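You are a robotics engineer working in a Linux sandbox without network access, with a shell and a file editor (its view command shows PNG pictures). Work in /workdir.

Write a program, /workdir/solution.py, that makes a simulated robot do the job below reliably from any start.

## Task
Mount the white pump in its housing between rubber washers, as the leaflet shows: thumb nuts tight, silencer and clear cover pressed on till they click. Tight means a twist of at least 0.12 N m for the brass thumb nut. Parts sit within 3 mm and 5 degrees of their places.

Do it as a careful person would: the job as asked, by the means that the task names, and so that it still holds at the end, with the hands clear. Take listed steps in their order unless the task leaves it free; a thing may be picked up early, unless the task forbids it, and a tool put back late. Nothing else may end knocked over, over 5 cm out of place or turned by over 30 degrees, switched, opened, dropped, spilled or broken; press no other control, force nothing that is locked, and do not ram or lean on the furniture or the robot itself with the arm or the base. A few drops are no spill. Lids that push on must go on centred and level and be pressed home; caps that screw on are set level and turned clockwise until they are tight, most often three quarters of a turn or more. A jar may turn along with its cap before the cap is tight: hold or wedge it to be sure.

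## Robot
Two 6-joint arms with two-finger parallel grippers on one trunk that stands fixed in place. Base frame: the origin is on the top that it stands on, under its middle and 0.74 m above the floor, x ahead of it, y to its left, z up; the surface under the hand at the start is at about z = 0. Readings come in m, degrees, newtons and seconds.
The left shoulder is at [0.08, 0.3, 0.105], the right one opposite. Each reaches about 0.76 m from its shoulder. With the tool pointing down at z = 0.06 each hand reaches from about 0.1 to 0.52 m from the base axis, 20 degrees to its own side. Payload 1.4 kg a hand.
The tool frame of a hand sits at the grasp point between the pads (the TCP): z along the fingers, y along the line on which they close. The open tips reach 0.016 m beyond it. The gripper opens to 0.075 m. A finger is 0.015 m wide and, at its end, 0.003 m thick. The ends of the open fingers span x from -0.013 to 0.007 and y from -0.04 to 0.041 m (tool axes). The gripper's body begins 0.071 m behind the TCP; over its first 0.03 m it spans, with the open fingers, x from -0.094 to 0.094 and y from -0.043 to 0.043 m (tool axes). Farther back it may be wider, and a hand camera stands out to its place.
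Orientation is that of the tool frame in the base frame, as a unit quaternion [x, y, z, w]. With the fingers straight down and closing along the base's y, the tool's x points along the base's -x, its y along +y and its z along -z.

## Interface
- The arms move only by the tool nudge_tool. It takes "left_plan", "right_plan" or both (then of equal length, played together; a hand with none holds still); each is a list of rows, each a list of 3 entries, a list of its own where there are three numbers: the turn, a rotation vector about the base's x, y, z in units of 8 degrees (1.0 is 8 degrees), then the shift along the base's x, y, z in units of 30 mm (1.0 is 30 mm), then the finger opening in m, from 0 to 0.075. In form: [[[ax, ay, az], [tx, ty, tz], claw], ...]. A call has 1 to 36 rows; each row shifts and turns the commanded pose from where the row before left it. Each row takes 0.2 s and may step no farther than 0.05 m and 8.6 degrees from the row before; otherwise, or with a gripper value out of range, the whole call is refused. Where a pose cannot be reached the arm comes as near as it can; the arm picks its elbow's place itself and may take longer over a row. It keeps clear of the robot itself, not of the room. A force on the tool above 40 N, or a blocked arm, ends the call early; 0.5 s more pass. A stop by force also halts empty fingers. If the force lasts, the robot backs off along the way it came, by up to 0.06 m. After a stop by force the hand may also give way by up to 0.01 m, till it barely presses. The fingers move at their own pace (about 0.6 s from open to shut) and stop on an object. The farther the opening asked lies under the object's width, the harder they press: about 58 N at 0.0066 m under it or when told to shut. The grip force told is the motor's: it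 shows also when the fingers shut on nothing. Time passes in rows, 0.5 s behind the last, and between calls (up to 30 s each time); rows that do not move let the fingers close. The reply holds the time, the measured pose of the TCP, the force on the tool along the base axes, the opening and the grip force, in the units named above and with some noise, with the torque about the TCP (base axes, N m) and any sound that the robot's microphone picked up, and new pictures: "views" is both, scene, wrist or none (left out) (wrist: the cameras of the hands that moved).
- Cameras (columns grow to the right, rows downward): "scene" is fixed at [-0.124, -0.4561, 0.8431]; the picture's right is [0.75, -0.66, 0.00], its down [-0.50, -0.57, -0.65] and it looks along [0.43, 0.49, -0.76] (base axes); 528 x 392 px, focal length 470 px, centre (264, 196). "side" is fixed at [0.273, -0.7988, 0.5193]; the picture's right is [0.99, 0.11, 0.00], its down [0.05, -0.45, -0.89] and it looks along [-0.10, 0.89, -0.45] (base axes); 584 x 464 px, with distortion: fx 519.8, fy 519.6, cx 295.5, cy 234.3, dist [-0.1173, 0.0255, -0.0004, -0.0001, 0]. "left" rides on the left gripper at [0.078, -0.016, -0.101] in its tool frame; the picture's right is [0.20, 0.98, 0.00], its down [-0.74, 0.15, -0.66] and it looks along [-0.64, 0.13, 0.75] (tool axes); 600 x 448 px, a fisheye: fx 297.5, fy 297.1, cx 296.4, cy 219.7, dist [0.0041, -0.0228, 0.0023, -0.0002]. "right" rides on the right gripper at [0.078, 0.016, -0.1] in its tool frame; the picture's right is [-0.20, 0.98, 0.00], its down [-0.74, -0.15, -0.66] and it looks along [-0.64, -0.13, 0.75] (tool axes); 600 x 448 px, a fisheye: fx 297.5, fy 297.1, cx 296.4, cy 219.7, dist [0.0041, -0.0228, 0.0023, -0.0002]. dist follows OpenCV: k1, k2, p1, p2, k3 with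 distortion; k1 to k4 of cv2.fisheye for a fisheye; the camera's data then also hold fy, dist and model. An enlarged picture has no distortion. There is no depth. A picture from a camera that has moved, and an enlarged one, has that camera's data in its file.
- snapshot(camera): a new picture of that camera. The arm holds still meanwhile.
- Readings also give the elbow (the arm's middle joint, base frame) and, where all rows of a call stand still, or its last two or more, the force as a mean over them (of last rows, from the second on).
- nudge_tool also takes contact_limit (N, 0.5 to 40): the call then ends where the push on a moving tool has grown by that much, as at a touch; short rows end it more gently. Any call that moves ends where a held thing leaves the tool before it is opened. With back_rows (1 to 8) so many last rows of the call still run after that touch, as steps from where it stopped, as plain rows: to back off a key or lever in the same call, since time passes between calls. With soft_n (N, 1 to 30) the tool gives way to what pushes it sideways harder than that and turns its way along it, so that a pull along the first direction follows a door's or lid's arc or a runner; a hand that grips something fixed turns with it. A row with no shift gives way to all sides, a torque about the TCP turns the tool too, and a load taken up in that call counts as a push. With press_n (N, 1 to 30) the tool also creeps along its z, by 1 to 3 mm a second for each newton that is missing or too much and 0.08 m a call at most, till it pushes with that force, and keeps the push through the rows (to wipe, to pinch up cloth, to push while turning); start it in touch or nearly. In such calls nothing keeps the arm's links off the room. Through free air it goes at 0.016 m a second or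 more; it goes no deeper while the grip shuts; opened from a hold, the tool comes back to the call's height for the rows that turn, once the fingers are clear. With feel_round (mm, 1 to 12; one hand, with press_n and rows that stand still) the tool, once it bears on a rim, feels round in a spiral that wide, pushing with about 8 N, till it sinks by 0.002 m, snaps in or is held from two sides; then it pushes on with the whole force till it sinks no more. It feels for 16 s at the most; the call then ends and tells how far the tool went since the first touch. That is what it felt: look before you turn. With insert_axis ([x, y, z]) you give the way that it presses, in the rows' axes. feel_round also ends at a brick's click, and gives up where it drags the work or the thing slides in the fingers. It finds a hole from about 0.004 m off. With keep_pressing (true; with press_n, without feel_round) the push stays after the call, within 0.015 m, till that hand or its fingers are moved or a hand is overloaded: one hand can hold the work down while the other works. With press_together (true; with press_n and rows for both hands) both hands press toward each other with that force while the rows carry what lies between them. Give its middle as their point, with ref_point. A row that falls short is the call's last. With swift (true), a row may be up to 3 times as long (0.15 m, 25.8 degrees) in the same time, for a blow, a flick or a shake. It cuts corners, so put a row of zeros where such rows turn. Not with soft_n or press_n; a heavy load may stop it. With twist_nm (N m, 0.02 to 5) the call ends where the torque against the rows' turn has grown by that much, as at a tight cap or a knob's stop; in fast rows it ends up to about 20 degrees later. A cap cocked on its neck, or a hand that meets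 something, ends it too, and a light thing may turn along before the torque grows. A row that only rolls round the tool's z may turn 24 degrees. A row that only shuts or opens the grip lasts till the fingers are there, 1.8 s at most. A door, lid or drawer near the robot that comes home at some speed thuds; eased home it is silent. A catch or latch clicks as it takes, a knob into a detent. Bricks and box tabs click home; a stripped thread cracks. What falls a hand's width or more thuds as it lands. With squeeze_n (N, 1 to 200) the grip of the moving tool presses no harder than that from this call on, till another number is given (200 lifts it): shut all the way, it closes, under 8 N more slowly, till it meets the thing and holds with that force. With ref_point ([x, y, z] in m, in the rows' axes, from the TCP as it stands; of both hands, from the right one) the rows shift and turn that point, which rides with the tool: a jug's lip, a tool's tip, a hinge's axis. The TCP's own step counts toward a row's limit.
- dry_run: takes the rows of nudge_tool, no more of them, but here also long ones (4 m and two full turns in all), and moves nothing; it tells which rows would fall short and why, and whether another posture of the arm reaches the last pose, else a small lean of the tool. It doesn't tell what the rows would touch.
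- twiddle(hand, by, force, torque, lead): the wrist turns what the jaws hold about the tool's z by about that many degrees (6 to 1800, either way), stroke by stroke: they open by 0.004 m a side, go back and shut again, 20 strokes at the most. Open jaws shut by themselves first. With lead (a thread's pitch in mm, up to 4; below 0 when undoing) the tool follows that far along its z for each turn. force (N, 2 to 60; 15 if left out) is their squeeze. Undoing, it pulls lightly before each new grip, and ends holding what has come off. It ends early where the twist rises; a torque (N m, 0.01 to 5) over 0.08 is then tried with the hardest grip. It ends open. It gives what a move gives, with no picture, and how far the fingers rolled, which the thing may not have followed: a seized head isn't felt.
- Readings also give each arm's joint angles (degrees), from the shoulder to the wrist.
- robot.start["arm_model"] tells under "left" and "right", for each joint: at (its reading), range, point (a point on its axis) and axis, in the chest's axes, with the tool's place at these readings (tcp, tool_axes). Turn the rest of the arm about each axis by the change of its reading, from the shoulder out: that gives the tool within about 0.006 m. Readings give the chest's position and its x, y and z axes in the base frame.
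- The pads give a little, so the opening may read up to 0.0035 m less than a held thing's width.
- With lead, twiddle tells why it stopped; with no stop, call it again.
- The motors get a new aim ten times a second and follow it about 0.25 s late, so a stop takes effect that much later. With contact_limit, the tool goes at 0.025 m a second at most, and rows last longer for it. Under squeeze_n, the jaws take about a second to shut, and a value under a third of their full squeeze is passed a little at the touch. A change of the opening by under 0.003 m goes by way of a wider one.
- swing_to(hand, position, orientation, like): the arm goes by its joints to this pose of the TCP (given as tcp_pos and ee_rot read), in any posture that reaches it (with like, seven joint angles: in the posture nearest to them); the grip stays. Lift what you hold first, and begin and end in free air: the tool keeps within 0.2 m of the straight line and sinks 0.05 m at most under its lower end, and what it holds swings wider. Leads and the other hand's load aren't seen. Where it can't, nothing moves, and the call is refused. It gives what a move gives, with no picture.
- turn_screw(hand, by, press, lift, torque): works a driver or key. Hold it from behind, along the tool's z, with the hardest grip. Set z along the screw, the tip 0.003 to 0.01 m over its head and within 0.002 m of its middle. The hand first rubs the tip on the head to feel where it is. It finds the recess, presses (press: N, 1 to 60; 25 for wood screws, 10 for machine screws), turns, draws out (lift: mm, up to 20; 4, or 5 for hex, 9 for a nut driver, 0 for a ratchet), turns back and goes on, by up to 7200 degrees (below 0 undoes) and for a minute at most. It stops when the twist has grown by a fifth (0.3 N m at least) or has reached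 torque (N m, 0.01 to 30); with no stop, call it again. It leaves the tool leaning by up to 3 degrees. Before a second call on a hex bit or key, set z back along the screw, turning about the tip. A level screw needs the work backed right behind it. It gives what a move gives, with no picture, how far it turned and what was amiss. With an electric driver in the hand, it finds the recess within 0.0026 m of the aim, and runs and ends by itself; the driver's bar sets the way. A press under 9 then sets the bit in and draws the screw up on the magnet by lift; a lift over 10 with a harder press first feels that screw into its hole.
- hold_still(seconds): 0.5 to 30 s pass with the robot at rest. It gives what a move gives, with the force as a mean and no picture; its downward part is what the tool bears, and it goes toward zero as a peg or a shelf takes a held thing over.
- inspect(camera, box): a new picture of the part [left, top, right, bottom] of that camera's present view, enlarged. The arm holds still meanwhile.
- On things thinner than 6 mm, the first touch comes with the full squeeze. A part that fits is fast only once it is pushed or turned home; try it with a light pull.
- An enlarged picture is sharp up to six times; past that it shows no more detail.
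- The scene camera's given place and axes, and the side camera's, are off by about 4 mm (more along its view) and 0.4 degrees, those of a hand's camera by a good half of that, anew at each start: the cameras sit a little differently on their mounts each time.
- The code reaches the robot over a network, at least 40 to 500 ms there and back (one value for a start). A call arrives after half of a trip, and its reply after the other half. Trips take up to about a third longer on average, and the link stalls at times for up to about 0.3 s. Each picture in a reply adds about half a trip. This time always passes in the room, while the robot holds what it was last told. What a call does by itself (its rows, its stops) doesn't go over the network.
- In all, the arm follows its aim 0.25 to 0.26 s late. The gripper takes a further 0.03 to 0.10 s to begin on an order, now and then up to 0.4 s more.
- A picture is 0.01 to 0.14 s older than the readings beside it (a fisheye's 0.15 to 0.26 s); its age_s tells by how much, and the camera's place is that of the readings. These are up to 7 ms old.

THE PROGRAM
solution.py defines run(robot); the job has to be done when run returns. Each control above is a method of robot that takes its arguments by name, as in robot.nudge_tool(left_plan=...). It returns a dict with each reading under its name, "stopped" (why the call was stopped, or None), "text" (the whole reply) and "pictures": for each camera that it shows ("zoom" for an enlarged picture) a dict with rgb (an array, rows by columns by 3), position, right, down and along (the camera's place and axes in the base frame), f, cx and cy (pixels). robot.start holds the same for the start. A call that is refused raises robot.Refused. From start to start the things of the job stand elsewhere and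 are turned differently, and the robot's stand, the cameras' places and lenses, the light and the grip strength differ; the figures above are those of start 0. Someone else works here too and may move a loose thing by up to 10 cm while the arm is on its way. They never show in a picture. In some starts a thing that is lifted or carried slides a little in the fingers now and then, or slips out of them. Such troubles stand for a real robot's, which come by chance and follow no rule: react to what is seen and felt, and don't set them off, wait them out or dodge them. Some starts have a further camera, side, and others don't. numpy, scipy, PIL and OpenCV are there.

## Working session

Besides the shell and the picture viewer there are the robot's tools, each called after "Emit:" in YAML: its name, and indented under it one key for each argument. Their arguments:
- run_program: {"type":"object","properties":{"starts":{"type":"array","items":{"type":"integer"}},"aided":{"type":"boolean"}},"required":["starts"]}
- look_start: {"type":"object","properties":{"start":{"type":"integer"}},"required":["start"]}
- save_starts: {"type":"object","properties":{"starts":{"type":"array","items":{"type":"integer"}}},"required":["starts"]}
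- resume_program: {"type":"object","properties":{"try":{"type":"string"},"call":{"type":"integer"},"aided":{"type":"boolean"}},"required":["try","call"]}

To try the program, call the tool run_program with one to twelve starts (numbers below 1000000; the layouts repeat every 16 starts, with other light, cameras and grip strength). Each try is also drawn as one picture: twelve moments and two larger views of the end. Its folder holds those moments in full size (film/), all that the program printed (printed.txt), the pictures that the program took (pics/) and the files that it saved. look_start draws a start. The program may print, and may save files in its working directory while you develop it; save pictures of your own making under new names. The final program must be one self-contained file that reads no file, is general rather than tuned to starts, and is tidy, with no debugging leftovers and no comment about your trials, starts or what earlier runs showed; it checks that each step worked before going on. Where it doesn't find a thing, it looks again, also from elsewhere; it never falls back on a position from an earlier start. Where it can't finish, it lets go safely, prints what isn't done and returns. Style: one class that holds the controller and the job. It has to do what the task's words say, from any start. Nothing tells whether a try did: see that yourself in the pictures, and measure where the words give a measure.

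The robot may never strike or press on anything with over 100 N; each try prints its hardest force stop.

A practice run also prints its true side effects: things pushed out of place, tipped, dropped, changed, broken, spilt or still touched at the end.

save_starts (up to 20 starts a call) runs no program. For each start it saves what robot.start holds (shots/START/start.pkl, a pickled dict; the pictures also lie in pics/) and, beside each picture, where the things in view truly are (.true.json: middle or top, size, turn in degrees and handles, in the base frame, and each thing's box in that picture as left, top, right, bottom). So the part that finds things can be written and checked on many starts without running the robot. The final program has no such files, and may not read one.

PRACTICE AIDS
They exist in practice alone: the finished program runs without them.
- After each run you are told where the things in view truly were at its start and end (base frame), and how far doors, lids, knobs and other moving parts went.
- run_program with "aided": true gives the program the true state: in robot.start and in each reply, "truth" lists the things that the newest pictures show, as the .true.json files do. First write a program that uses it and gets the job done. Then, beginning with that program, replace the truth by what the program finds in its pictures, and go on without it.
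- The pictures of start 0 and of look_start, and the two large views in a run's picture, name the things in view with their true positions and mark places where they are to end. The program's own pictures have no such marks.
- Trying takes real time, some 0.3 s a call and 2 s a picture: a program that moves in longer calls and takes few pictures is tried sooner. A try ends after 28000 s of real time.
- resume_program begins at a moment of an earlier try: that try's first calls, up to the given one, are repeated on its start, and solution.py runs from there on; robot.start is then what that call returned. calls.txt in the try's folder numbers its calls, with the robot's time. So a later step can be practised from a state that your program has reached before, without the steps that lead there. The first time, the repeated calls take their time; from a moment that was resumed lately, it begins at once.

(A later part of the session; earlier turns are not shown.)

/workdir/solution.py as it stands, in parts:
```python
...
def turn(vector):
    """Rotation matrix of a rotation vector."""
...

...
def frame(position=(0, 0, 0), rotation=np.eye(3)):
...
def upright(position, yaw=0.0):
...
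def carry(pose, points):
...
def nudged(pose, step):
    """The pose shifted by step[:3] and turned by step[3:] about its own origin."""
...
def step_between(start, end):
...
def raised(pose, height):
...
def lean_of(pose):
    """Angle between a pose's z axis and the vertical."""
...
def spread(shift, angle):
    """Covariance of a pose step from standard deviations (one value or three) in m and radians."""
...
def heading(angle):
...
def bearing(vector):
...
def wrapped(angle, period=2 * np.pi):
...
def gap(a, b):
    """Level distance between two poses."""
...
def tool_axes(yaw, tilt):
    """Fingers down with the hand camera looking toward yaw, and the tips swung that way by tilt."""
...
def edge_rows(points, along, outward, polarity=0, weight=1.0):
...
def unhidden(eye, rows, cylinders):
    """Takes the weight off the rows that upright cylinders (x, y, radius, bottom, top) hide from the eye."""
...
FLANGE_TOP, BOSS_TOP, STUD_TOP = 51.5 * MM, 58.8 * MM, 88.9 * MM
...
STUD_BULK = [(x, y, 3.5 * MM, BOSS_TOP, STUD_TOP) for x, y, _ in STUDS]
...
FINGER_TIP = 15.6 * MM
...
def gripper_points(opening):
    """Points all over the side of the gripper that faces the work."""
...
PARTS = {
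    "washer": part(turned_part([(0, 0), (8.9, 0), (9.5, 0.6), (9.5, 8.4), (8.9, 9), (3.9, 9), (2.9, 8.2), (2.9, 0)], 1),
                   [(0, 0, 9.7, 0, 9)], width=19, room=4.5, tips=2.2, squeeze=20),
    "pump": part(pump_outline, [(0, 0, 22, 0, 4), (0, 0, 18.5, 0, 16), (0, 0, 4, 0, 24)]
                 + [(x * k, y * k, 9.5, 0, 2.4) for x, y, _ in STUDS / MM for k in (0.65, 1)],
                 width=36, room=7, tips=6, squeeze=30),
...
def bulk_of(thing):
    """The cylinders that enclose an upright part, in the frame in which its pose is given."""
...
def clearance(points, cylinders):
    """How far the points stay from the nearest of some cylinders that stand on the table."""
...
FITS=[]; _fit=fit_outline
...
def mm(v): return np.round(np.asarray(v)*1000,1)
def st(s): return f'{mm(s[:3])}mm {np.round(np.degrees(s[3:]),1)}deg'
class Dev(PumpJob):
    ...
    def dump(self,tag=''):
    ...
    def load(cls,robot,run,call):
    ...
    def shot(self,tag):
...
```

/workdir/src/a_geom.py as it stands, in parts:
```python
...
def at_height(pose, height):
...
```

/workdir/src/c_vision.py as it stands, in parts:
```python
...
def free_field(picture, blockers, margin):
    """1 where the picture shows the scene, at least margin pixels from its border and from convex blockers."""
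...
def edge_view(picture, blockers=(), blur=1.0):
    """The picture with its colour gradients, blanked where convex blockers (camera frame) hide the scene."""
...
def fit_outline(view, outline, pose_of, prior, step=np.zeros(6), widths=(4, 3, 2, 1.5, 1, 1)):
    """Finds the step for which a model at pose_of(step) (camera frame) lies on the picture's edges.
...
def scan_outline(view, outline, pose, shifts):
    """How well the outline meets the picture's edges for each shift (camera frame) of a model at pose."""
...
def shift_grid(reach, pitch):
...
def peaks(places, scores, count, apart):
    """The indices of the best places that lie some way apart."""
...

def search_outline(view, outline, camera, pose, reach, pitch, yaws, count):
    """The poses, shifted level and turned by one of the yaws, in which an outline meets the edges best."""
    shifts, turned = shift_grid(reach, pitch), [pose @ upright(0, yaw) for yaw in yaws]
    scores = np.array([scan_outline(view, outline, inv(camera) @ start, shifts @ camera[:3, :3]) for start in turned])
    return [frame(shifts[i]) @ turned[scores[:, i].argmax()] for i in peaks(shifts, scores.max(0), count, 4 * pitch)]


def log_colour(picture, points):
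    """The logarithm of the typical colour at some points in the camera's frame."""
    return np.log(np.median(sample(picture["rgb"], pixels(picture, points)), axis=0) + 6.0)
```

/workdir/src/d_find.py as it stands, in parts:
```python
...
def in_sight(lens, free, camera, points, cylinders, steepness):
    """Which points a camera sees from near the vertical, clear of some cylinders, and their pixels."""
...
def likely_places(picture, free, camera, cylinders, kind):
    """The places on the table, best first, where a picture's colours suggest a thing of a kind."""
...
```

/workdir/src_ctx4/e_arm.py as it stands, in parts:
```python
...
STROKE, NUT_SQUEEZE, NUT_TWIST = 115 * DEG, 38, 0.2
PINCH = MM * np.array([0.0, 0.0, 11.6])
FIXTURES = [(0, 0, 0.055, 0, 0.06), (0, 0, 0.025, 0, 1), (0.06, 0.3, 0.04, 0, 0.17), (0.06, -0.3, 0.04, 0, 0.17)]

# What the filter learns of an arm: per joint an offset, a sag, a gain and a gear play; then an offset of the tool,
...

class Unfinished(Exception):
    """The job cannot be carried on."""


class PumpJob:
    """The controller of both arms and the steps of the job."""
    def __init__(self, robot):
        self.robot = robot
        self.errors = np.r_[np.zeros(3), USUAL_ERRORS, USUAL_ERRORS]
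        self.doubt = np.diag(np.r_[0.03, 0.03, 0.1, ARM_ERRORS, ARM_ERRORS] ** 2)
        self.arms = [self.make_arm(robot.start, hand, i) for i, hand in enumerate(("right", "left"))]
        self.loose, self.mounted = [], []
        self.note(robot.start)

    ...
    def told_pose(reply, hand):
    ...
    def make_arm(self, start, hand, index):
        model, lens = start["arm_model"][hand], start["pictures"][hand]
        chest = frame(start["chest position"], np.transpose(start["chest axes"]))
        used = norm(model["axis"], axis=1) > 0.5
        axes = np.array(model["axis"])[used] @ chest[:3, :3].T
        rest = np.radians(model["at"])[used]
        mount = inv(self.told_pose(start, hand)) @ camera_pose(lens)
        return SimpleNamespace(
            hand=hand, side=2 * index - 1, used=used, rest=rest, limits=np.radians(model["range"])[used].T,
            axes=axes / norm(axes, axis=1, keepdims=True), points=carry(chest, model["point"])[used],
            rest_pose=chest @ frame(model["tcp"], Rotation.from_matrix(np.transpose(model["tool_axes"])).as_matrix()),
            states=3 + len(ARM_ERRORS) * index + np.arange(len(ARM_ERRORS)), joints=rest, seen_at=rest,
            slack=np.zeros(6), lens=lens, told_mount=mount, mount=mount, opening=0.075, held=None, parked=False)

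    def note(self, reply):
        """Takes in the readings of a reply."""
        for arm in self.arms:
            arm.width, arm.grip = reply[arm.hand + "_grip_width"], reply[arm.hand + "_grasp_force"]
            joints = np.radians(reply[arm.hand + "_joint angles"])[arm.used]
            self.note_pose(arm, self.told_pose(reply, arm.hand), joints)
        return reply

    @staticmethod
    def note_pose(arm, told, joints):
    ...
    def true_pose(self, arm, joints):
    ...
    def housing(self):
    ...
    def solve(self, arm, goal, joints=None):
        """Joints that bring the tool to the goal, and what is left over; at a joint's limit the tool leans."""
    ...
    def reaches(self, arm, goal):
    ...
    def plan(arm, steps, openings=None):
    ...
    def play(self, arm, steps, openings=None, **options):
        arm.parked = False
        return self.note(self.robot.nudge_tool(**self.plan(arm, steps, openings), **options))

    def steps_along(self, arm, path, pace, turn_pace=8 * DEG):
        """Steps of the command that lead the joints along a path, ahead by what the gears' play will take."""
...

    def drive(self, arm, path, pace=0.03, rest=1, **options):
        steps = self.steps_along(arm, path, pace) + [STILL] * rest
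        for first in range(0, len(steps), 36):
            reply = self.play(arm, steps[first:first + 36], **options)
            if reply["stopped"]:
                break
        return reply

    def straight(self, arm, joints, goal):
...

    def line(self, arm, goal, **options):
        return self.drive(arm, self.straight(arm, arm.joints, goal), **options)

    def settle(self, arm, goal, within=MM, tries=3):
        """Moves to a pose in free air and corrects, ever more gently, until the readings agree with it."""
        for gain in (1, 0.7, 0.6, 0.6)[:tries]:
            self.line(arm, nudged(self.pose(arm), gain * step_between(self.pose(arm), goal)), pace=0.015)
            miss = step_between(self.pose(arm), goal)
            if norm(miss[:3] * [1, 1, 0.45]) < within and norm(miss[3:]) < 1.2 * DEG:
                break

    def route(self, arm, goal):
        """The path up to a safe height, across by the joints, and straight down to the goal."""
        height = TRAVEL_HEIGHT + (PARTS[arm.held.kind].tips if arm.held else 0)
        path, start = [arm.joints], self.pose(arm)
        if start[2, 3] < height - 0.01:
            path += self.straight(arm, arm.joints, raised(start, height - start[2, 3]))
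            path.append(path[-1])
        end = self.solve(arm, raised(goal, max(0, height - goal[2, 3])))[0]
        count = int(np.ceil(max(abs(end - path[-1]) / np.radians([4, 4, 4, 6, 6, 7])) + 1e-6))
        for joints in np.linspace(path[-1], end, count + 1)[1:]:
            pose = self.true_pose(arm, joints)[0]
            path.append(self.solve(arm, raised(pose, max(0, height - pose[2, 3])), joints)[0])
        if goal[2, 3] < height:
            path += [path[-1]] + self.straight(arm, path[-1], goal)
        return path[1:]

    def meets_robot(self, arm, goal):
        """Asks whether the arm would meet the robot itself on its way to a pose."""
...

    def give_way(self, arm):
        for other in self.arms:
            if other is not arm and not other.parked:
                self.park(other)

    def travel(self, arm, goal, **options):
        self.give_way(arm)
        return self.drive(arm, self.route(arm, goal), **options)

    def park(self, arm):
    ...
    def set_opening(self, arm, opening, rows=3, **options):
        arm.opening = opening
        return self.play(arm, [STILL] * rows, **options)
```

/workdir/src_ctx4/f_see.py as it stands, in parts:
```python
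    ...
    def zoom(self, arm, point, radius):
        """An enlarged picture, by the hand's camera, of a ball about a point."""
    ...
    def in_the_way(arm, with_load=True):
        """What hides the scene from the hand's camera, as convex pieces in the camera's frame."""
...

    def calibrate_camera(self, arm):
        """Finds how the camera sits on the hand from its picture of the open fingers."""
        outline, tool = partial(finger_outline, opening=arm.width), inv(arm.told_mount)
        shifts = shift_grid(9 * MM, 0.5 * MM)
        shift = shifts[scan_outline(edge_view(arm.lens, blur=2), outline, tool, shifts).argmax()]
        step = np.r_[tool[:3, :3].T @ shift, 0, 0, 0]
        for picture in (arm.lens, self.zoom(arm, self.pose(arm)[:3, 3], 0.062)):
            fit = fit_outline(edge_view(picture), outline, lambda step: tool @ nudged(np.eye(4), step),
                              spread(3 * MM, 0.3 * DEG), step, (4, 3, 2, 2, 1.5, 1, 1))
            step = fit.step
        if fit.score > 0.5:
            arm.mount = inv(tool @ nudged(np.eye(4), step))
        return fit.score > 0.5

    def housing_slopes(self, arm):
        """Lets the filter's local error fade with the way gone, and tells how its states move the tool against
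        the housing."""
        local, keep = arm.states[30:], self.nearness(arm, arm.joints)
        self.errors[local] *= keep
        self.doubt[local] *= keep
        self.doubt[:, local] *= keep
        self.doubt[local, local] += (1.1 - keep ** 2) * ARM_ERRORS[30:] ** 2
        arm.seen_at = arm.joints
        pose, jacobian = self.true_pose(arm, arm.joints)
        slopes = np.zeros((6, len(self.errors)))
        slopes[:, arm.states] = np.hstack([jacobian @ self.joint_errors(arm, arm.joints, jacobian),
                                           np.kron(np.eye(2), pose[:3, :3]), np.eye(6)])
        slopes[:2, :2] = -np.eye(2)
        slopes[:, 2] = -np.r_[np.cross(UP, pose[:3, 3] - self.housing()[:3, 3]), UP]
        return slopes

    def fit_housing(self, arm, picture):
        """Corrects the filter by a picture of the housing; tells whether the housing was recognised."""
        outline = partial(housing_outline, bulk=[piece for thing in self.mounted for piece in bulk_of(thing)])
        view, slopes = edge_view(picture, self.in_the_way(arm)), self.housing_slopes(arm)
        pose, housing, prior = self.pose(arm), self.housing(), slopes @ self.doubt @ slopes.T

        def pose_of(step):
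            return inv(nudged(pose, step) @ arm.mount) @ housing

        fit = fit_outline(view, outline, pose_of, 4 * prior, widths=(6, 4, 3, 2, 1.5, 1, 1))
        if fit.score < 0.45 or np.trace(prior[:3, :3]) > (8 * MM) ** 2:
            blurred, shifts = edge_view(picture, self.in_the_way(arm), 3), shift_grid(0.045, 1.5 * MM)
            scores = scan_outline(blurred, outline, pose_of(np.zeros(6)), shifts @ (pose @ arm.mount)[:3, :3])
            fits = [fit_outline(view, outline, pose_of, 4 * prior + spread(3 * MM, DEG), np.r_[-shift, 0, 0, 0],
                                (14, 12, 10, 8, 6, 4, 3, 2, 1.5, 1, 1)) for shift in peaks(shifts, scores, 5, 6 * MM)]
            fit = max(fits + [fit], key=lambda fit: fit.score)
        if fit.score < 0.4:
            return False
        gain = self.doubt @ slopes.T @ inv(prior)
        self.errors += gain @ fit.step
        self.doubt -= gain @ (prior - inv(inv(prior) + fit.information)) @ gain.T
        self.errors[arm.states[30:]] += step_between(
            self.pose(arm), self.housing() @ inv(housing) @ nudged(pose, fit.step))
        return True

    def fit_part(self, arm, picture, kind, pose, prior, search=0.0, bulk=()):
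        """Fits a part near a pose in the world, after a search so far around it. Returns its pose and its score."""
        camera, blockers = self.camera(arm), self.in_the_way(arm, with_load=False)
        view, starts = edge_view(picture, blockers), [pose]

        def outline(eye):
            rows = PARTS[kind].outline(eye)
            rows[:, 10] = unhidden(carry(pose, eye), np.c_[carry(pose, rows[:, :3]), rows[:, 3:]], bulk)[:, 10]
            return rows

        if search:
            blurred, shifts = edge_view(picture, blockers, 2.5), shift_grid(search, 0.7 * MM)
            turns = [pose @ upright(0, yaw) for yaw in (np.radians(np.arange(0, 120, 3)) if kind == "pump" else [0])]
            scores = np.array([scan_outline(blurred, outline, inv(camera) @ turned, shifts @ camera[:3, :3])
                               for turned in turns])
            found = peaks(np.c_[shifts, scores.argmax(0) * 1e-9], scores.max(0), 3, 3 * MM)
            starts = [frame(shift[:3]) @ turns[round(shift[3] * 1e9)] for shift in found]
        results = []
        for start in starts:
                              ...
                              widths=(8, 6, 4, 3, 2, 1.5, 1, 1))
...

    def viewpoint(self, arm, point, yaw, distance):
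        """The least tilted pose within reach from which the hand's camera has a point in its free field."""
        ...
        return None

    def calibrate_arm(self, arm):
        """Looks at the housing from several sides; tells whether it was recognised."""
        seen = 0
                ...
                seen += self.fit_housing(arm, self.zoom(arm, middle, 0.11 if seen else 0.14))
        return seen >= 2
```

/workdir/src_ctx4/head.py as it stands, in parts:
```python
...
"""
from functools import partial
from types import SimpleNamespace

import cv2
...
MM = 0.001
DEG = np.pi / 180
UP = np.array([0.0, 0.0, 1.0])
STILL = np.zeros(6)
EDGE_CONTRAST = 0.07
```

View /workdir/tmp/m.png

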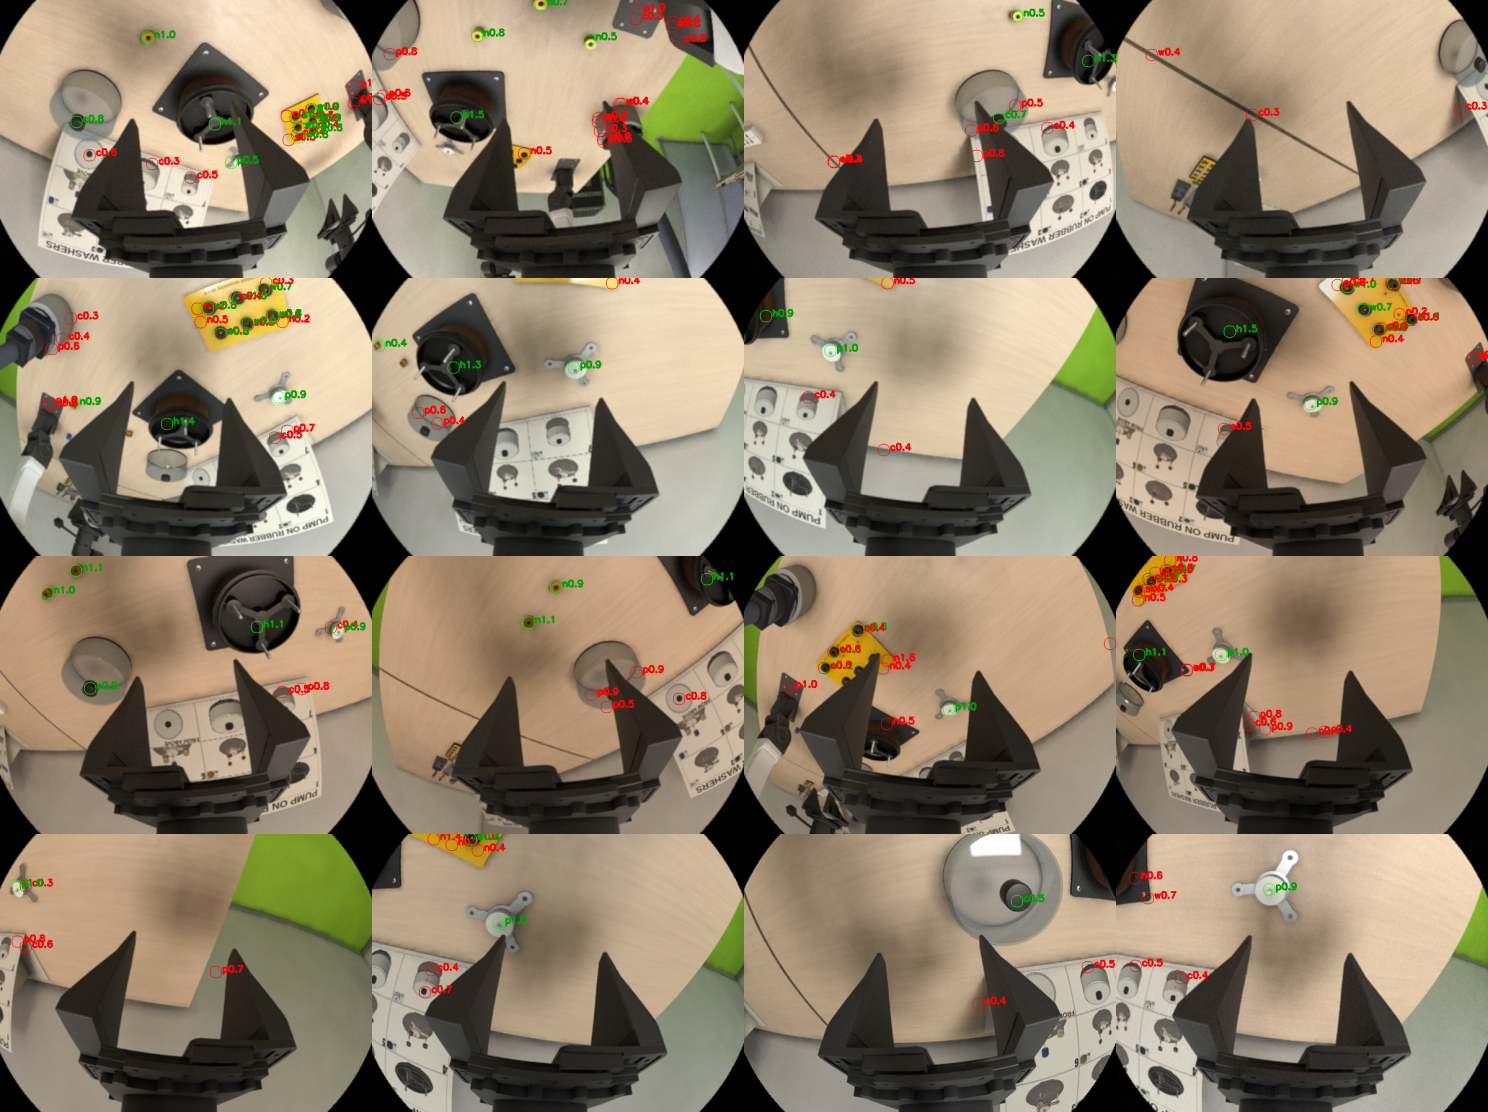

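```bash
cd /workdir; python - <<'E'
def sub(path,old,new,count=1):
    s=open(path).read(); assert old in s,(path,old); open(path,'w').write(s.replace(old,new,count))
sub('src/head.py','from functools import partial\n','from functools import partial\nfrom itertools import product\n')
p='src/e_arm.py'
sub(p,'''FIXTURES = [(0, 0, 0.055, 0, 0.06), (0, 0, 0.025, 0, 1), (0.06, 0.3, 0.04, 0, 0.17), (0.06, -0.3, 0.04, 0, 0.17)]
''','''POLE = [(0, 0, 0.055, 0, 0.06), (0, 0, 0.025, 0, 1)]
FIXTURES = POLE + [(0.06, y, 0.04, 0, 0.17) for y in (-0.3, 0.3)]
''')
sub(p,'''class Unfinished(Exception):''','''class Setback(Exception):
    """A step went wrong and may be begun again."""


class Unfinished(Exception):''')
sub(p,'''        self.loose, self.mounted = [], []
''','''        self.loose, self.mounted, self.vacated, self.clicked = [], [], [], False
''')
sub(p,'''            slack=np.zeros(6), lens=lens, told_mount=mount, mount=mount, opening=0.075, held=None, parked=False)''',
'''            slack=np.zeros(6), strain=STILL, lens=lens, told_mount=mount, mount=mount, opening=0.075, held=None,
            parked=False, able=True)''')
sub(p,'''            arm.width, arm.grip = reply[arm.hand + "_grip_width"], reply[arm.hand + "_grasp_force"]
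''','''            arm.width = reply[arm.hand + "_grip_width"]
''')
sub(p,'''            self.note_pose(arm, self.told_pose(reply, arm.hand), joints)
        return reply''','''            self.note_pose(arm, self.told_pose(reply, arm.hand), joints)
        self.clicked |= any(sound in str(reply.get("heard")) for sound in ("snap", "click"))
        return reply''')
sub(p,'''        arm.parked = False
        return self.note(self.robot.nudge_tool(**self.plan(arm, steps, openings), **options))
''','''        """Plays steps of the command and makes sure that a held part is still there; tells why they were stopped."""
        arm.parked = False
        stopped = self.note(self.robot.nudge_tool(**self.plan(arm, steps, openings), **options))["stopped"]
        if stopped and arm.held:
            self.note(self.robot.hold_still(seconds=1))
        if arm.held and not self.holds(arm, arm.held.kind):
            kind, arm.held = arm.held.kind, None
            self.vacated.append(self.pose(arm)[:3, 3])
            raise Setback(f"the {kind} slipped out of the fingers")
        return stopped

    @staticmethod
    def holds(arm, kind):
        return -4.5 * MM < arm.width - PARTS[kind].width < 1.5 * MM
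''')
sub(p,'''    def drive(self, arm, path, pace=0.03, rest=1, **options):
        steps = self.steps_along(arm, path, pace) + [STILL] * rest
        for first in range(0, len(steps), 36):
            reply = self.play(arm, steps[first:first + 36], **options)
            if reply["stopped"]:
                break
        return reply
''','''    def drive(self, arm, path, pace=0.03):
        steps = self.steps_along(arm, path, pace) + [STILL]
        for first in range(0, len(steps), 36):
            stopped = self.play(arm, steps[first:first + 36])
            if stopped:
                raise Setback(stopped)
''')
sub(p,'''    def line(self, arm, goal, **options):
        return self.drive(arm, self.straight(arm, arm.joints, goal), **options)
''','''    def line(self, arm, goal, pace):
        self.drive(arm, self.straight(arm, arm.joints, goal), pace)

    def lift(self, arm, height):
        self.line(arm, raised(self.pose(arm), height), 0.01)
''')
sub(p,'''goal)), pace=0.015)''','''goal)), 0.015)''')
sub(p,'''    def settle(self, arm, goal, within=MM, tries=3):''','''    def settle(self, arm, goal, within=MM):''')
sub(p,'''(1, 0.7, 0.6, 0.6)[:tries]''','''(1, 0.7, 0.6)''')
sub(p,'''    def give_way(self, arm):
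        for other in self.arms:
            if other is not arm and not other.parked:
                self.park(other)

    def travel(self, arm, goal, **options):
        self.give_way(arm)
        return self.drive(arm, self.route(arm, goal), **options)
''','''    def travel(self, arm, goal):
        for other in self.arms:
            if other is not arm and not other.parked:
                self.park(other)
        self.drive(arm, self.route(arm, goal))
''')
sub(p,'''        return self.play(arm, [STILL] * rows, **options)''','''        self.play(arm, [STILL] * rows, **options)''')
sub(p,'''            path += self.straight(arm, arm.joints, raised(start, height - start[2, 3]))''','''            path += self.straight(arm, arm.joints, at_height(start, height))''')

p='src/c_vision.py'
sub(p,'''def log_colour(''','''def best_fit(view, outline, camera, starts, prior, widths):
    """Fits an outline from each of some poses; returns the best pose and its score."""
    results = []
    for start in starts:
        fit = fit_outline(view, outline, lambda step: inv(camera) @ nudged(start, step), prior, widths=widths)
        results.append((nudged(start, fit.step), fit.score * min(1, fit.shown / 0.3)))
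    return max(results, key=lambda result: result[1])


def log_colour(''')
sub(p,'''def search_outline(view, outline, camera, pose, reach, pitch, yaws, count):
    """The poses, shifted level and turned by one of the yaws, in which an outline meets the edges best."""
''','''def search_outline(view, outline, camera, pose, reach, yaws):
    """The three poses, shifted level and turned by one of the yaws, in which an outline meets the edges best."""
    pitch = max(0.6 * MM, 5 * (inv(camera) @ pose)[2, 3] / view["f"])
''')
sub(p,'scores.max(0), count, 4 * pitch)]','scores.max(0), 3, 4 * pitch)]')

p='src/f_see.py'
sub(p,'''(14, 12, 10, 8, 6, 4, 3, 2, 1.5, 1, 1)) for shift in peaks(shifts, scores, 5, 6 * MM)]''','''FROM_AFAR) for shift in shifts[peaks(shifts, scores, 5, 6 * MM)]]''')
sub('src/head.py','EDGE_CONTRAST = 0.07\n','''EDGE_CONTRAST = 0.07
FROM_AFAR = (14, 12, 10, 8, 6, 4, 3, 2, 1.5, 1, 1)
''')
s=open(p).read(); a=s.index('    def fit_part('); b=s.index('    def viewpoint(')
s=s[:a]+'''    def fit_part(self, arm, picture, kind, pose, prior, search=0.0):
        """Fits a part near a pose in the world, after a search so far around it. Returns its pose and its score,
        which is zero where the colour is not the part's."""
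        shape, camera, blockers, starts = PARTS[kind], self.camera(arm), self.in_the_way(arm, with_load=False), [pose]
        if search:
            yaws = np.radians(np.arange(0, 120, 3)) if kind == "pump" and search > 6 * MM else [0]
            starts = search_outline(edge_view(picture, blockers, 2.5), shape.outline, camera, pose, search, yaws)
        pose, score = best_fit(edge_view(picture, blockers), shape.outline, camera, starts, prior, FROM_AFAR[3:])
        top = 0.35 * shape.width * heading(np.arange(0, 6.2, 0.2)) + shape.height * UP
        red, _, blue = log_colour(picture, carry(inv(camera) @ pose, top))
        return pose, score * (shape.tint[0] < red - blue < shape.tint[1])

    def look_at_housing(self, arm):
        """Corrects the filter by a new picture of the housing, and returns the picture."""
        picture = self.zoom(arm, 0.7 * carry(self.housing(), 0.05 * UP) + 0.3 * self.pose(arm)[:3, 3], 0.085)
        if not self.fit_housing(arm, picture):
            raise Setback("the housing is not recognised")
        return picture

'''+s[b:]
a=s.index('    def calibrate_camera('); b=s.index('    def housing_slopes(')
s=s[:a]+'''    def snapshot(self, arm):
        return self.robot.snapshot(camera=arm.hand)["pictures"][arm.hand]

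    def calibrate_camera(self, arm):
        """Finds how the camera sits on the hand from its pictures of the open fingers."""
        outline, tool = partial(finger_outline, opening=arm.width), inv(arm.told_mount)
        shifts = shift_grid(9 * MM, 0.5 * MM)
        shift = shifts[scan_outline(edge_view(arm.lens, blur=2), outline, tool, shifts).argmax()]
        step = np.r_[tool[:3, :3].T @ shift, 0, 0, 0]
        for picture in (arm.lens, self.zoom(arm, self.pose(arm)[:3, 3], 0.062)):
            fit = fit_outline(edge_view(picture), outline, lambda step: tool @ nudged(np.eye(4), step),
                              spread(3 * MM, 0.3 * DEG), step, (4, 3, 2, 2, 1.5, 1, 1))
            step = fit.step
        if fit.score < 0.5:
            self.park(arm)
            arm.lens = self.snapshot(arm)
            raise Setback("the fingers are not recognised")
        arm.mount = inv(tool @ nudged(np.eye(4), step))

'''+s[b:]
s=s.replace('''        """Looks at the housing from several sides; tells whether it was recognised."""''','''        """Looks at the housing from several sides; an arm that cannot make it out is not used."""''').replace('        return seen >= 2\n','        arm.able = seen >= 2\n')
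open(p,'w').write(s)
E
cat > src/g_find.py <<'E'

    # ------------------------------------------------------------ searching
    def lookouts(self, arm):
        """Poses from which the hand's camera looks down on the table, each with the patches that it shows."""
        free = free_field(arm.lens, self.in_the_way(arm), 30)
        for reach, way, swing in product((0.17, 0.24, 0.31, 0.37), range(-80, 81, 20), range(-90, 91, 45)):
            place = arm.points[0] * [1, 1, 0] + reach * heading(way * DEG) + 0.16 * UP
            if place[0] < 0.41 and norm(place[:2]) > 0.17:
                pose = self.true_pose(arm, self.solve(arm, frame(place, tool_axes((way + swing) * DEG, 0)))[0])[0]
                yield arm, pose, in_sight(arm.lens, free, pose @ arm.mount, PATCHES, FIXTURES, 48 * DEG)[0]

    def search(self, near, look):
        """Takes the hands' cameras over the table, from a point outward, until look(arm) says that it is enough."""
        worth = (0.12 + norm(PATCHES - near * [1, 1, 0], axis=1)) ** -3
        views = [view for arm in self.arms if arm.able for view in self.lookouts(arm)]
        for _ in range(min(24, len(views))):
            arm, pose, seen = views.pop(np.argmax([worth @ seen / (1 + arm.parked) for arm, _, seen in views]))
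            worth[seen] *= 0.15
            arm.opening = 0.075
            self.travel(arm, pose)
            if look(arm):
                return True
        return False

    def look_for_housing(self, arm):
        picture, camera, blockers = self.snapshot(arm), self.camera(arm), self.in_the_way(arm)
        for place in likely_places(picture, free_field(picture, blockers, 6), camera, FIXTURES, "housing"):
            close = self.zoom(arm, place + 0.03 * UP, 0.15)
            starts = search_outline(edge_view(close, blockers, 3), housing_outline, camera, upright(place), 0.06,
                                    np.radians(np.arange(0, 90, 5)))
            starts = [start @ upright(0, quarter * np.pi / 2) for start in starts for quarter in range(4)]
            pose, score = best_fit(edge_view(close, blockers), housing_outline, camera, starts,
                                   spread(0.02, 5 * DEG), FROM_AFAR)
            if score > 0.55:
                self.errors[:3] = *pose[:2, 3], bearing(pose[:3, 0])
                return True
        return False

    def known(self, kind):
        return [thing for thing in self.loose if thing.kind == kind]

    def lacking(self, kind):
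        """How many parts of a kind are neither mounted nor found."""
        return sum(seat.kind == kind for seat in SEATS[len(self.mounted):]) - len(self.known(kind))

    def look_for_parts(self, arm):
        """Adds the parts that the hand's camera shows to the loose ones; tells whether all are found now."""
        picture = self.snapshot(arm)
        free, middle = free_field(picture, self.in_the_way(arm), 6), self.housing()[:2, 3]
        for kind in filter(self.lacking, PARTS):
            taken = self.obstacles() + FIXTURES + [(*middle, 0.07, 0, 0.06)]
            taken = [(x, y, radius + 3 * MM, bottom, top) for x, y, radius, bottom, top in taken]
            for place in likely_places(picture, free, self.camera(arm), taken, kind):
                thing = SimpleNamespace(kind=kind, pose=upright(place + (kind == "washer") * 4 * MM * UP), failed=[])
                if self.lacking(kind) and self.is_new(thing) and self.measure(arm, thing, 0.012) and self.is_new(thing):
                    self.loose.append(thing)
        return not any(map(self.lacking, PARTS))

    def is_new(self, thing):
        return all(gap(thing.pose, other.pose) > 0.015 for other in self.loose)

    def measure(self, arm, thing, search):
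        """Measures a loose part's place anew; tells whether it is there."""
        shape = PARTS[thing.kind]
        picture = self.zoom(arm, thing.pose[:3, 3] + UP * shape.height / 2, 1.2 * shape.radius + search + 4 * MM)
        prior = spread([2 * MM, 2 * MM, 3 * MM if search > 5 * MM else MM], [DEG, DEG, 3 * DEG])
        pose, score = self.fit_part(arm, picture, thing.kind, thing.pose, prior, search)
        if score > 0.4:
            thing.pose = pose
        return score > 0.4
E
cat > src/h_pick.py <<'E'

    # ------------------------------------------------------------ picking up
    def obstacles(self, besides=None):
        """Cylinders about the housing and all known parts but one."""
        fixed = [(0, 0, 65 * MM, 0, BOSS_TOP)] + STUD_BULK + [piece for seat in self.mounted for piece in bulk_of(seat)]
        fixed += [(x * MM, y * MM, 26 * MM, 0, 6 * MM) for x, y in product((-60, -20, 20, 60), repeat=2)]
        return ([(*carry(self.housing(), [x, y, 0])[:2], *rest) for x, y, *rest in fixed] + POLE
                + [piece for thing in self.loose if thing is not besides for piece in bulk_of(thing)])

    @staticmethod
    def grip_pose(thing, yaw, tilt):
        axes = tool_axes(yaw, tilt)
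        height = PARTS[thing.kind].tips + FINGER_TIP - PINCH[2] + 5 * MM * abs(np.sin(tilt))
        return frame(thing.pose[:3, 3] + height * UP - axes @ PINCH, axes)

    def clear_height(self):
        """The height that a part's foot must keep over the housing."""
        return max([STUD_TOP] + [seat.pose[2, 3] + PARTS[seat.kind].height for seat in self.mounted])

    def seat_turn(self, arm, hold, seat):
        """How a part, held so, is best turned about its seat's axis to be mounted: a cost, and the angle."""
        entry = self.housing() @ at_height(seat.pose, self.clear_height() + 4 * MM)
        straight = bearing(entry[:3, 3] - arm.points[0]) - bearing(-(entry @ inv(hold))[:3, 0])
        turns = np.radians([0, 120, 240]) if seat.kind == "pump" else straight + np.radians(np.arange(-105, 106, 15))
        for angle in sorted(turns, key=lambda angle: abs(wrapped(angle - straight))):
            if self.reaches(arm, entry @ upright(0, angle) @ inv(hold)):
                return abs(wrapped(angle - straight)) / DEG / 15, angle
        return np.inf, min(turns, key=lambda angle: abs(wrapped(angle - straight)))

    def grip_choices(self, thing):
        """Hands, yaws and tilts, each with a cost that grows with the stretch and near grips that have failed."""
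        choices = []
        for arm, swing in product(self.arms, range(-105, 106, 15)):
            offset = (thing.pose[:3, 3] - arm.points[0])[:2]
            yaw = bearing(offset) + swing * DEG
            cost = 10 * norm(offset) + abs(swing) / 15 + sum(15 * np.cos(yaw - other) ** 2 for other in thing.failed)
            choices += [(cost + abs(tilt), arm, yaw, tilt * DEG) for tilt in TILTS if arm.able and norm(offset) < 0.65]
        return sorted(choices, key=lambda choice: choice[0])

    def plan_grip(self, thing, seat):
        """The hand, yaw and tilt that best suit both the pick and the mounting."""
        obstacles, points = self.obstacles(thing), gripper_points(PARTS[thing.kind].opening)
        rim = edge_rows(thing.pose[:3, 3] + PARTS[thing.kind].width / 2 * heading(np.arange(6.0)), UP, UP)
        least, best, at_seat = np.inf, None, {}
        for cost, arm, yaw, tilt in self.grip_choices(thing):
            if cost >= least:
                break
            grip = self.grip_pose(thing, yaw, tilt)
            room = min(clearance(carry(raised(grip, lift), points), obstacles) for lift in (0, 0.02, 0.04))
            shown = unhidden(carry(raised(grip, 0.04), arm.mount[:3, 3]), rim.copy(), obstacles)[:, 10].mean()
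            cost += 2 * max(0, 8 - room / MM) + 30 * (room < 2 * MM) + 20 * (1 - shown)
            key = (arm.hand, tilt, yaw if thing.kind == "pump" else 0)
            if cost + at_seat.get(key, 0) < least and self.reaches(arm, raised(grip, 5 * MM)):
                if key not in at_seat:
                    at_seat[key] = self.seat_turn(arm, inv(grip) @ thing.pose, seat)[0]
                if cost + at_seat[key] < least and not self.too_close(arm, grip):
                    least, best = cost + at_seat[key], (arm, yaw, tilt)
        if best is None:
            raise Unfinished(f"no hand can take the {thing.kind} to its place")
        return best

    def too_close(self, arm, grip):
        """Whether a grip near the arm's own foot, or one a little nearer still, would meet the robot."""
        inward = (arm.points[0] - grip[:3, 3]) * [1, 1, 0]
        return norm(inward) < 0.23 and self.meets_robot(arm, frame(6 * MM * inward / norm(inward)) @ grip)

    def fetch(self, seat):
        """Picks up a part for a seat; returns the arm that holds it."""
        if not self.known(seat.kind):
            self.search(self.vacated[-1] if self.vacated else self.housing()[:3, 3], self.look_for_parts)
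        if not self.known(seat.kind):
            raise Unfinished(f"no {seat.kind} is found")
        thing = min(self.known(seat.kind), key=lambda thing: gap(thing.pose, self.housing()) + len(thing.failed))
        arm, yaw, tilt = self.plan_grip(thing, seat)
        thing.failed.append(yaw)
        self.pick(arm, thing, partial(self.grip_pose, thing, yaw, tilt))
        return arm

    def pick(self, arm, thing, grip):
        """Steers the fingers about a part, lifts it and measures how it sits in the hand."""
        shape = PARTS[thing.kind]
        arm.opening = shape.opening
        for move, height, search in ((self.travel, 0.025, 0.02), (partial(self.settle, within=2 * MM), 0.004, 0.003)):
            move(arm, raised(grip(), shape.height - shape.tips + height))
            if not self.measure(arm, thing, search):
                self.forget(thing)
                raise Setback(f"the {thing.kind} is not where it was")
        self.settle(arm, grip())
        if norm(step_between(self.pose(arm), grip())[:3] * [1, 1, 0.8]) > 3 * MM:
            raise Setback(f"the fingers do not get about the {thing.kind}")
        self.set_opening(arm, 0.0, 5, squeeze_n=shape.squeeze)
        if not self.holds(arm, thing.kind):
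            self.set_opening(arm, shape.opening)
            raise Setback(f"the fingers missed the {thing.kind}")
        arm.held = SimpleNamespace(kind=thing.kind, pose=inv(self.pose(arm)) @ thing.pose)
        arm.held.pose[1, 3] -= carry(arm.held.pose, UP * shape.tips)[1]
        self.loose = [other for other in self.loose if gap(other.pose, thing.pose) > 0.012]
        self.vacated.append(thing.pose[:3, 3])
        self.lift(arm, 0.03)
        picture = self.zoom(arm, carry(self.pose(arm) @ arm.held.pose, UP * shape.height / 2), 1.2 * shape.radius + 0.007)
        if not self.fit_held(arm, picture, spread([0.8 * MM, 0.5 * MM, 0.6 * MM], [0.7 * DEG, 1.5 * DEG, 2 * DEG])):
            self.put_down(arm)
            raise Setback(f"the {thing.kind} is not recognised in the hand")

    def forget(self, thing):
        """Gives up a part's place, and that of its like, which may have been moved with it."""
        self.loose = [other for other in self.loose if other.kind != thing.kind]
        self.vacated.append(thing.pose[:3, 3])

    def fit_held(self, arm, picture, prior):
        """Measures how the part sits in the hand, given the prior in the tool's frame; tells whether it is seen."""
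        tool = self.pose(arm)
        axes = np.kron(np.eye(2), tool[:3, :3])
        (pose, score), (slid, slid_score) = (
            self.fit_part(arm, picture, arm.held.kind, tool @ arm.held.pose, axes @ doubt @ axes.T, search)
            for doubt, search in ((prior, 0), (spread([3 * MM, 0.5 * MM, 3 * MM], [DEG, 8 * DEG, 3 * DEG]), 5 * MM)))
        if slid_score > score + 0.1:
            pose, score = slid, slid_score
        if score > 0.3:
            arm.held.pose = inv(tool) @ pose
        return score > 0.3
E
cat > src/i_job.py <<'E'

    # ------------------------------------------------------------ mounting
    def tool_for(self, arm, place, height):
        """The tool's pose that puts the held part over a place (housing frame), leaning it only if need be."""
        target = self.housing() @ at_height(place, height)
        lean = self.solve(arm, target @ inv(arm.held.pose))[1][3:]
        return nudged(target, np.r_[0, 0, 0, -lean]) @ inv(arm.held.pose)

    def held_pose(self, arm):
        return inv(self.housing()) @ self.pose(arm) @ arm.held.pose

    def line_up(self, arm, place, height):
        """Steers the held part, by sight, to a height over its place."""
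        within = 1.5 * MM if arm.held.kind == "cover" else 0.7 * MM
        for attempt in range(7):
            picture = self.look_at_housing(arm)
            self.fit_held(arm, picture, spread([0.3 * MM, 0.3 * MM, 0.2 * MM], [0.2 * DEG, 0.3 * DEG, 0.5 * DEG]))
            if attempt and gap(self.held_pose(arm), place) < within * (1 + 0.15 * attempt):
                break
            self.settle(arm, self.tool_for(arm, place, height), within)

    def sink(self, arm, place, height):
        """Lowers the held part; what it falls short by stays in the soft arm as a push. Returns its height."""
        goal = self.tool_for(arm, place, height)
        self.line(arm, goal, 3 * MM)
        arm.strain = arm.strain + step_between(self.pose(arm), goal)
        return self.held_pose(arm)[2, 3]

    def ease(self, arm):
        steps, arm.strain = [-arm.strain / 3] * 3, STILL
        self.play(arm, steps)

    def let_go(self, arm):
        self.ease(arm)
        opening, arm.held = PARTS[arm.held.kind].opening, None
        self.set_opening(arm, opening)
        self.lift(arm, 0.035)

    def put_down(self, arm):
        """Sets the held part on a free spot of the table."""
        taken = self.obstacles() + [(x, y, 0.04, 0, 1) for x, y, _ in self.vacated]
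        near = [spot for spot in PATCHES if 0.2 < norm((spot - arm.points[0])[:2]) < 0.33 and 0.15 < spot[0] < 0.41]
        spot = max(near, key=lambda spot: min(0.09, clearance(spot[None], taken)) - 0.05 * abs(spot[1]))
        yaw = bearing(spot - arm.points[0]) - bearing(-inv(arm.held.pose)[:3, 0])
        place = inv(self.housing()) @ upright(spot, yaw)
        self.travel(arm, self.tool_for(arm, place, 0.015))
        self.sink(arm, place, -6 * MM)
        self.loose.append(SimpleNamespace(kind=arm.held.kind, pose=upright(spot, yaw), failed=[]))
        self.let_go(arm)

    def thread_on(self, arm, seat, place):
        """Lowers the held part until its guide has it; where it catches, it is lifted and lined up again."""
        for _ in range(5):
            self.line_up(arm, place, seat.entry + 3.5 * MM)
            if self.sink(arm, place, seat.entry - 0.01) < seat.entry - 2.5 * MM:
                return
            self.ease(arm)
            self.lift(arm, 8 * MM)
        self.put_down(arm)
        raise Setback(f"the {seat.kind} does not go on")

    def press_home(self, arm, seat, place):
        """Pushes ever harder until the part has clicked in or, if it is one that does not click, lies on its seat."""
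        snaps, floor = seat.kind in ("silencer", "cover"), seat.pose[2, 3]
        while not (self.clicked if snaps else self.held_pose(arm)[2, 3] < floor + 1.5 * MM):
            if arm.strain[2] < -0.04:
                break
            self.sink(arm, place, min(floor, self.held_pose(arm)[2, 3]) - (4 if snaps else 2) * MM)

    def height_seen(self, arm, seat, place):
        """How high over its seat a new picture shows a part; infinite where it shows none."""
        picture, pose = self.look_at_housing(arm), self.housing() @ place
        if seat.kind == "washer":
            camera = self.camera(arm)
            stud = pose[:3, 3] + 2.5 * MM * heading(bearing(camera[:3, 3] - pose[:3, 3]))
            covered, bare = (log_colour(picture, carry(inv(camera), stud + np.outer(heights, UP) * MM)).mean()
                             for heights in (np.linspace(2, 6, 9), np.linspace(12, 16, 9)))
            return 0.0 if bare - covered > 0.3 else np.inf
        found, score = self.fit_part(arm, picture, seat.kind, raised(pose, 2 * MM), spread([MM, MM, 3 * MM], 2 * DEG))
        fits = score > 0.4 and gap(found, pose) < 3 * MM and lean_of(found) < 4 * DEG
        return found[2, 3] - pose[2, 3] if fits else np.inf

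    def confirm(self, arm, seat, place):
        """Makes sure that a part sits on its seat, looking from other sides too if need be."""
        point = carry(self.housing(), place[:3, 3])
        for swing in (None, 0, 45, -45):
            if swing is not None:
                pose = self.viewpoint(arm, point, bearing(point - arm.points[0]) + swing * DEG, 0.18)
                self.travel(arm, self.pose(arm) if pose is None else pose)
            if abs(self.height_seen(arm, seat, place)) < (7 if seat.kind == "nut" else 2.5) * MM:
                return
        raise Setback(f"the {seat.kind} is not seen on its seat")

    def mount(self, seat):
        arm = next((arm for arm in self.arms if arm.held), None) or self.fetch(seat)
        place = seat.pose @ upright(0, self.seat_turn(arm, arm.held.pose, seat)[1])
        arm.strain, self.clicked = STILL, False
        self.travel(arm, self.tool_for(arm, place, self.clear_height() + 0.014))
        self.thread_on(arm, seat, place)
        if seat.kind != "nut":
            self.press_home(arm, seat, place)
        self.let_go(arm)
        self.confirm(arm, seat, place)
        self.mounted.append(SimpleNamespace(kind=seat.kind, pose=place))

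    # ------------------------------------------------------------ tightening
    def swing_path(self, arm, seat, swings):
        """Joints that swing the hand about a nut's axis, leaning it only where they must."""
        pinch = carry(self.housing(), seat.pose[:3, 3]) + UP * (5 * MM + FINGER_TIP - PINCH[2])
        path, joints = [], None
        for swing in swings:
            axes = tool_axes(bearing(pinch - arm.points[0]) + swing, 0)
            for _ in range(2):
                joints, miss = self.solve(arm, frame(pinch - axes @ PINCH, axes), joints)
                axes = turn(-miss[3:]) @ axes
            path.append(joints)
        return path

    def stroke(self, arm, seat):
        """Swings the open hand back, grips the nut and turns it clockwise; tells whether its twist ended that."""
        swing = wrapped(bearing(-self.pose(arm)[:3, 0]) - bearing(carry(self.housing(), seat.pose[:3, 3]) - arm.points[0]))
        back = self.swing_path(arm, seat, np.linspace(swing, STROKE, 2 + int(abs(STROKE - swing) / 0.42))[1:])
        self.play(arm, self.steps_along(arm, back, 0.03, 25 * DEG) + [STILL], swift=True)
        start = self.true_pose(arm, back[-1])[0]
        if norm(step_between(self.pose(arm), start)[:3]) > 2 * MM:
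            self.settle(arm, start, 1.5 * MM)
        forth = self.swing_path(arm, seat, np.linspace(STROKE, -STROKE, 11)[1:])
        steps = [STILL] + self.steps_along(arm, forth, 0.03, 25 * DEG)
        stopped = self.play(arm, steps + [STILL], [0] * len(steps) + [arm.opening], swift=True, twist_nm=NUT_TWIST,
                            squeeze_n=NUT_SQUEEZE)
        if stopped:
            self.set_opening(arm, arm.opening, 2)
        return "torque" in (stopped or "")

    def tighten(self, seat):
        """Turns a nut until its twist has ended two strokes running and it is seen down on its washer."""
        point = carry(self.housing(), seat.pose[:3, 3])
        arm = min((arm for arm in self.arms if arm.able), key=lambda arm: norm(point - arm.points[0]))
        arm.opening, stops = PARTS["nut"].opening, 0
        for move, height in ((self.travel, 0.025), (self.settle, 0.013), (self.settle, 0)):
            move(arm, raised(self.true_pose(arm, self.swing_path(arm, seat, [STROKE])[0])[0], height))
            self.look_at_housing(arm)
        for count in range(20):
            stops = stops + 1 if self.stroke(arm, seat) else 0
            if (stops >= 2 or count % 4 == 0) and abs(self.height_seen(arm, seat, seat.pose)) < 1.5 * MM and stops >= 2:
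                self.lift(arm, 0.03)
                return
        raise Setback("the nut does not get tight")

    # ------------------------------------------------------------ the job
    def find_housing(self):
        if not self.search(np.array([0.3, 0, 0]), self.look_for_housing):
            raise Unfinished("the housing is not found")
        for arm in sorted(self.arms, key=lambda arm: arm.parked):
            self.calibrate_arm(arm)
        if not any(arm.able for arm in self.arms):
            raise Unfinished("the housing is not recognised from close by")

    def steps(self):
        """The steps of the job in the leaflet's order, each with its name."""
        steps = [(f"calibrate the {arm.hand} camera", partial(self.calibrate_camera, arm)) for arm in self.arms]
        steps += [("find the housing", self.find_housing),
                  ("find the parts", lambda: self.search(self.housing()[:3, 3], self.look_for_parts))]
        for kind, group in groupby(SEATS, lambda seat: seat.kind):
            group = list(group)
            steps += [(f"mount a {kind}", partial(self.mount, seat)) for seat in group]
            steps += [("tighten a nut", partial(self.tighten, seat)) for seat in group if kind == "nut"]
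        return steps

    @staticmethod
    def persevere(name, step):
        for _ in range(7):
            try:
                return step()
            except Setback as setback:
                print(f"{name}: {setback}")
        raise Unfinished(f"could not {name}")

    def withdraw(self):
        """Sets down what is still held and takes both hands clear."""
        for arm in sorted(self.arms, key=lambda arm: arm.parked):
            if arm.held:
                self.put_down(arm)
            if not arm.parked:
                self.park(arm)

    def run(self):
        steps = self.steps()
        try:
            while steps:
                self.persevere(*steps[0])
                steps.pop(0)
            print("The pump is mounted.")
        except (Unfinished, self.robot.Refused) as trouble:
            print(f"Stopped: {trouble}. Not done: {', '.join(name for name, _ in steps)}.")
        try:
            self.persevere("take the hands clear", self.withdraw)
        except (Unfinished, self.robot.Refused) as trouble:
            print(f"Stopped: {trouble}.")


def run(robot):
    PumpJob(robot).run()
E
sed -i 's/from itertools import product/from itertools import groupby, product/' src/head.py
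sed -i 's/^PINCH = .*/&\nTILTS = (0, 2, 4, 7, 10, 14, 18, 24, 30, -8, -16, -24, -32)/' src/e_arm.py
cat > devjob.py <<'E'
_lc=log_colour; COL=[]
def log_colour(*a):
    r=_lc(*a); COL.append(r); return r
class Job(Dev):
    def t(self): return getattr(self,'now',0)
    def note(self,reply):
        self.now=reply.get('t',0); self.last={k:v for k,v in reply.items() if k!='pictures'}; return super().note(reply)
    def fit_part(self,arm,picture,kind,pose,prior,search=0.):
        r=PumpJob.fit_part(self,arm,picture,kind,pose,prior,search); c=COL[-1]; COL.clear()
        print(f'#{self.n()}   {kind}',self.shot(kind+('_s' if search else '')),f'warm {c[0]-c[2]:.2f} L{np.exp(c.mean()):.0f}','at',mm(r[0][:3,3]),'moved',st(step_between(pose,r[0])),'s' if search else ''); return r
    def look_for_housing(self,arm):
        r=super().look_for_housing(arm); print(f'#{self.n()} LOOKH',arm.hand,mm(self.pose(arm)[:3,3]),r,sorted([round(f[0],2) for f in FITS])[::-1][:6],self.shot('find'),mm(self.errors[:2]),self.errors[2]/DEG); return r
    def look_for_parts(self,arm):
        n=self.n(); r=super().look_for_parts(arm); print(f'#{self.n()} LOOK',arm.hand,mm(self.pose(arm)[:3,3]),round(bearing(-self.pose(arm)[:3,0])/DEG),'zooms',self.n()-n-1,'lacking',{k:self.lacking(k) for k in PARTS if self.lacking(k)})
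        if r: print('   FOUND',' '.join(f'{t.kind[:3]}{np.round(t.pose[:3,3]*1000).astype(int)}' for t in self.loose))
        return r
    def plan_grip(self,thing,seat):
        n=self.n(); r=super().plan_grip(thing,seat); print(f'#{self.n()} GRIP',thing.kind,mm(thing.pose[:3,3]),r[0].hand,'yaw',round(r[1]/DEG),'tilt',round(r[2]/DEG),'dry runs',self.n()-n); return r
    def pick(self,arm,*a):
        super().pick(arm,*a); print(f'#{self.n()} HELD w',arm.width,st(step_between(frame((0,0,0),np.diag([-1.,1,-1])),arm.held.pose)))
    def line_up(self,arm,place,height):
        n=self.n(); super().line_up(arm,place,height); print(f'#{self.n()} LINED x{self.n()-n}',st(step_between(at_height(place,height),self.held_pose(arm))))
    def sink(self,arm,place,height):
        r=super().sink(arm,place,height); print(f'#{self.n()} SINK to {height*1000:.1f}: z {r*1000:.1f}',st(step_between(place,self.held_pose(arm))),'strain',mm(arm.strain[:3]),'F',self.last[arm.hand+'_ft_force'],'w',arm.width,'CLICK'*self.clicked); return r
    def height_seen(self,arm,seat,place):
        COL.clear(); r=super().height_seen(arm,seat,place); print(f'#{self.n()} SEEN',seat.kind,round(r*1000,1),[round(float(np.exp(c.mean()))) for c in COL]); COL.clear(); return r
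    def stroke(self,arm,seat):
        r=super().stroke(arm,seat); p=inv(self.housing())@self.pose(arm)
        print(f'#{self.n()} stroke',r,'tip',mm(carry(p,[0,0,FINGER_TIP])-seat.pose[:3,3]),'lean',round(lean_of(p)/DEG,1),'yaw',round(bearing(-p[:3,0])/DEG)); return r
    def persevere(self,name,step):
        self.dump(f'== {self.index} {name} t={self.t():.0f} real={time.time()-T0:.0f}'); r=PumpJob.persevere(name,step); self.index+=1; return r
    index=0
    def steps(self): return super().steps()[self.index:]
T0=time.time()
def main(robot):
    if os.path.exists('/workdir/resume.txt'):
        a,b=open('/workdir/resume.txt').read().split(); j=Job.load(robot,a,int(b))
    else: j=Job(robot)
    j.run()
E
python build.py final; python -m pyflakes solution.py 2>&1 | head; awk 'length>120{print FILENAME": "FNR}' src/*.py; python build.py devjob.py; python -c "import solution"
```

```text
python3.13: No module named pyflakes
src/h_pick.py: 100
src/i_job.py: 121
```

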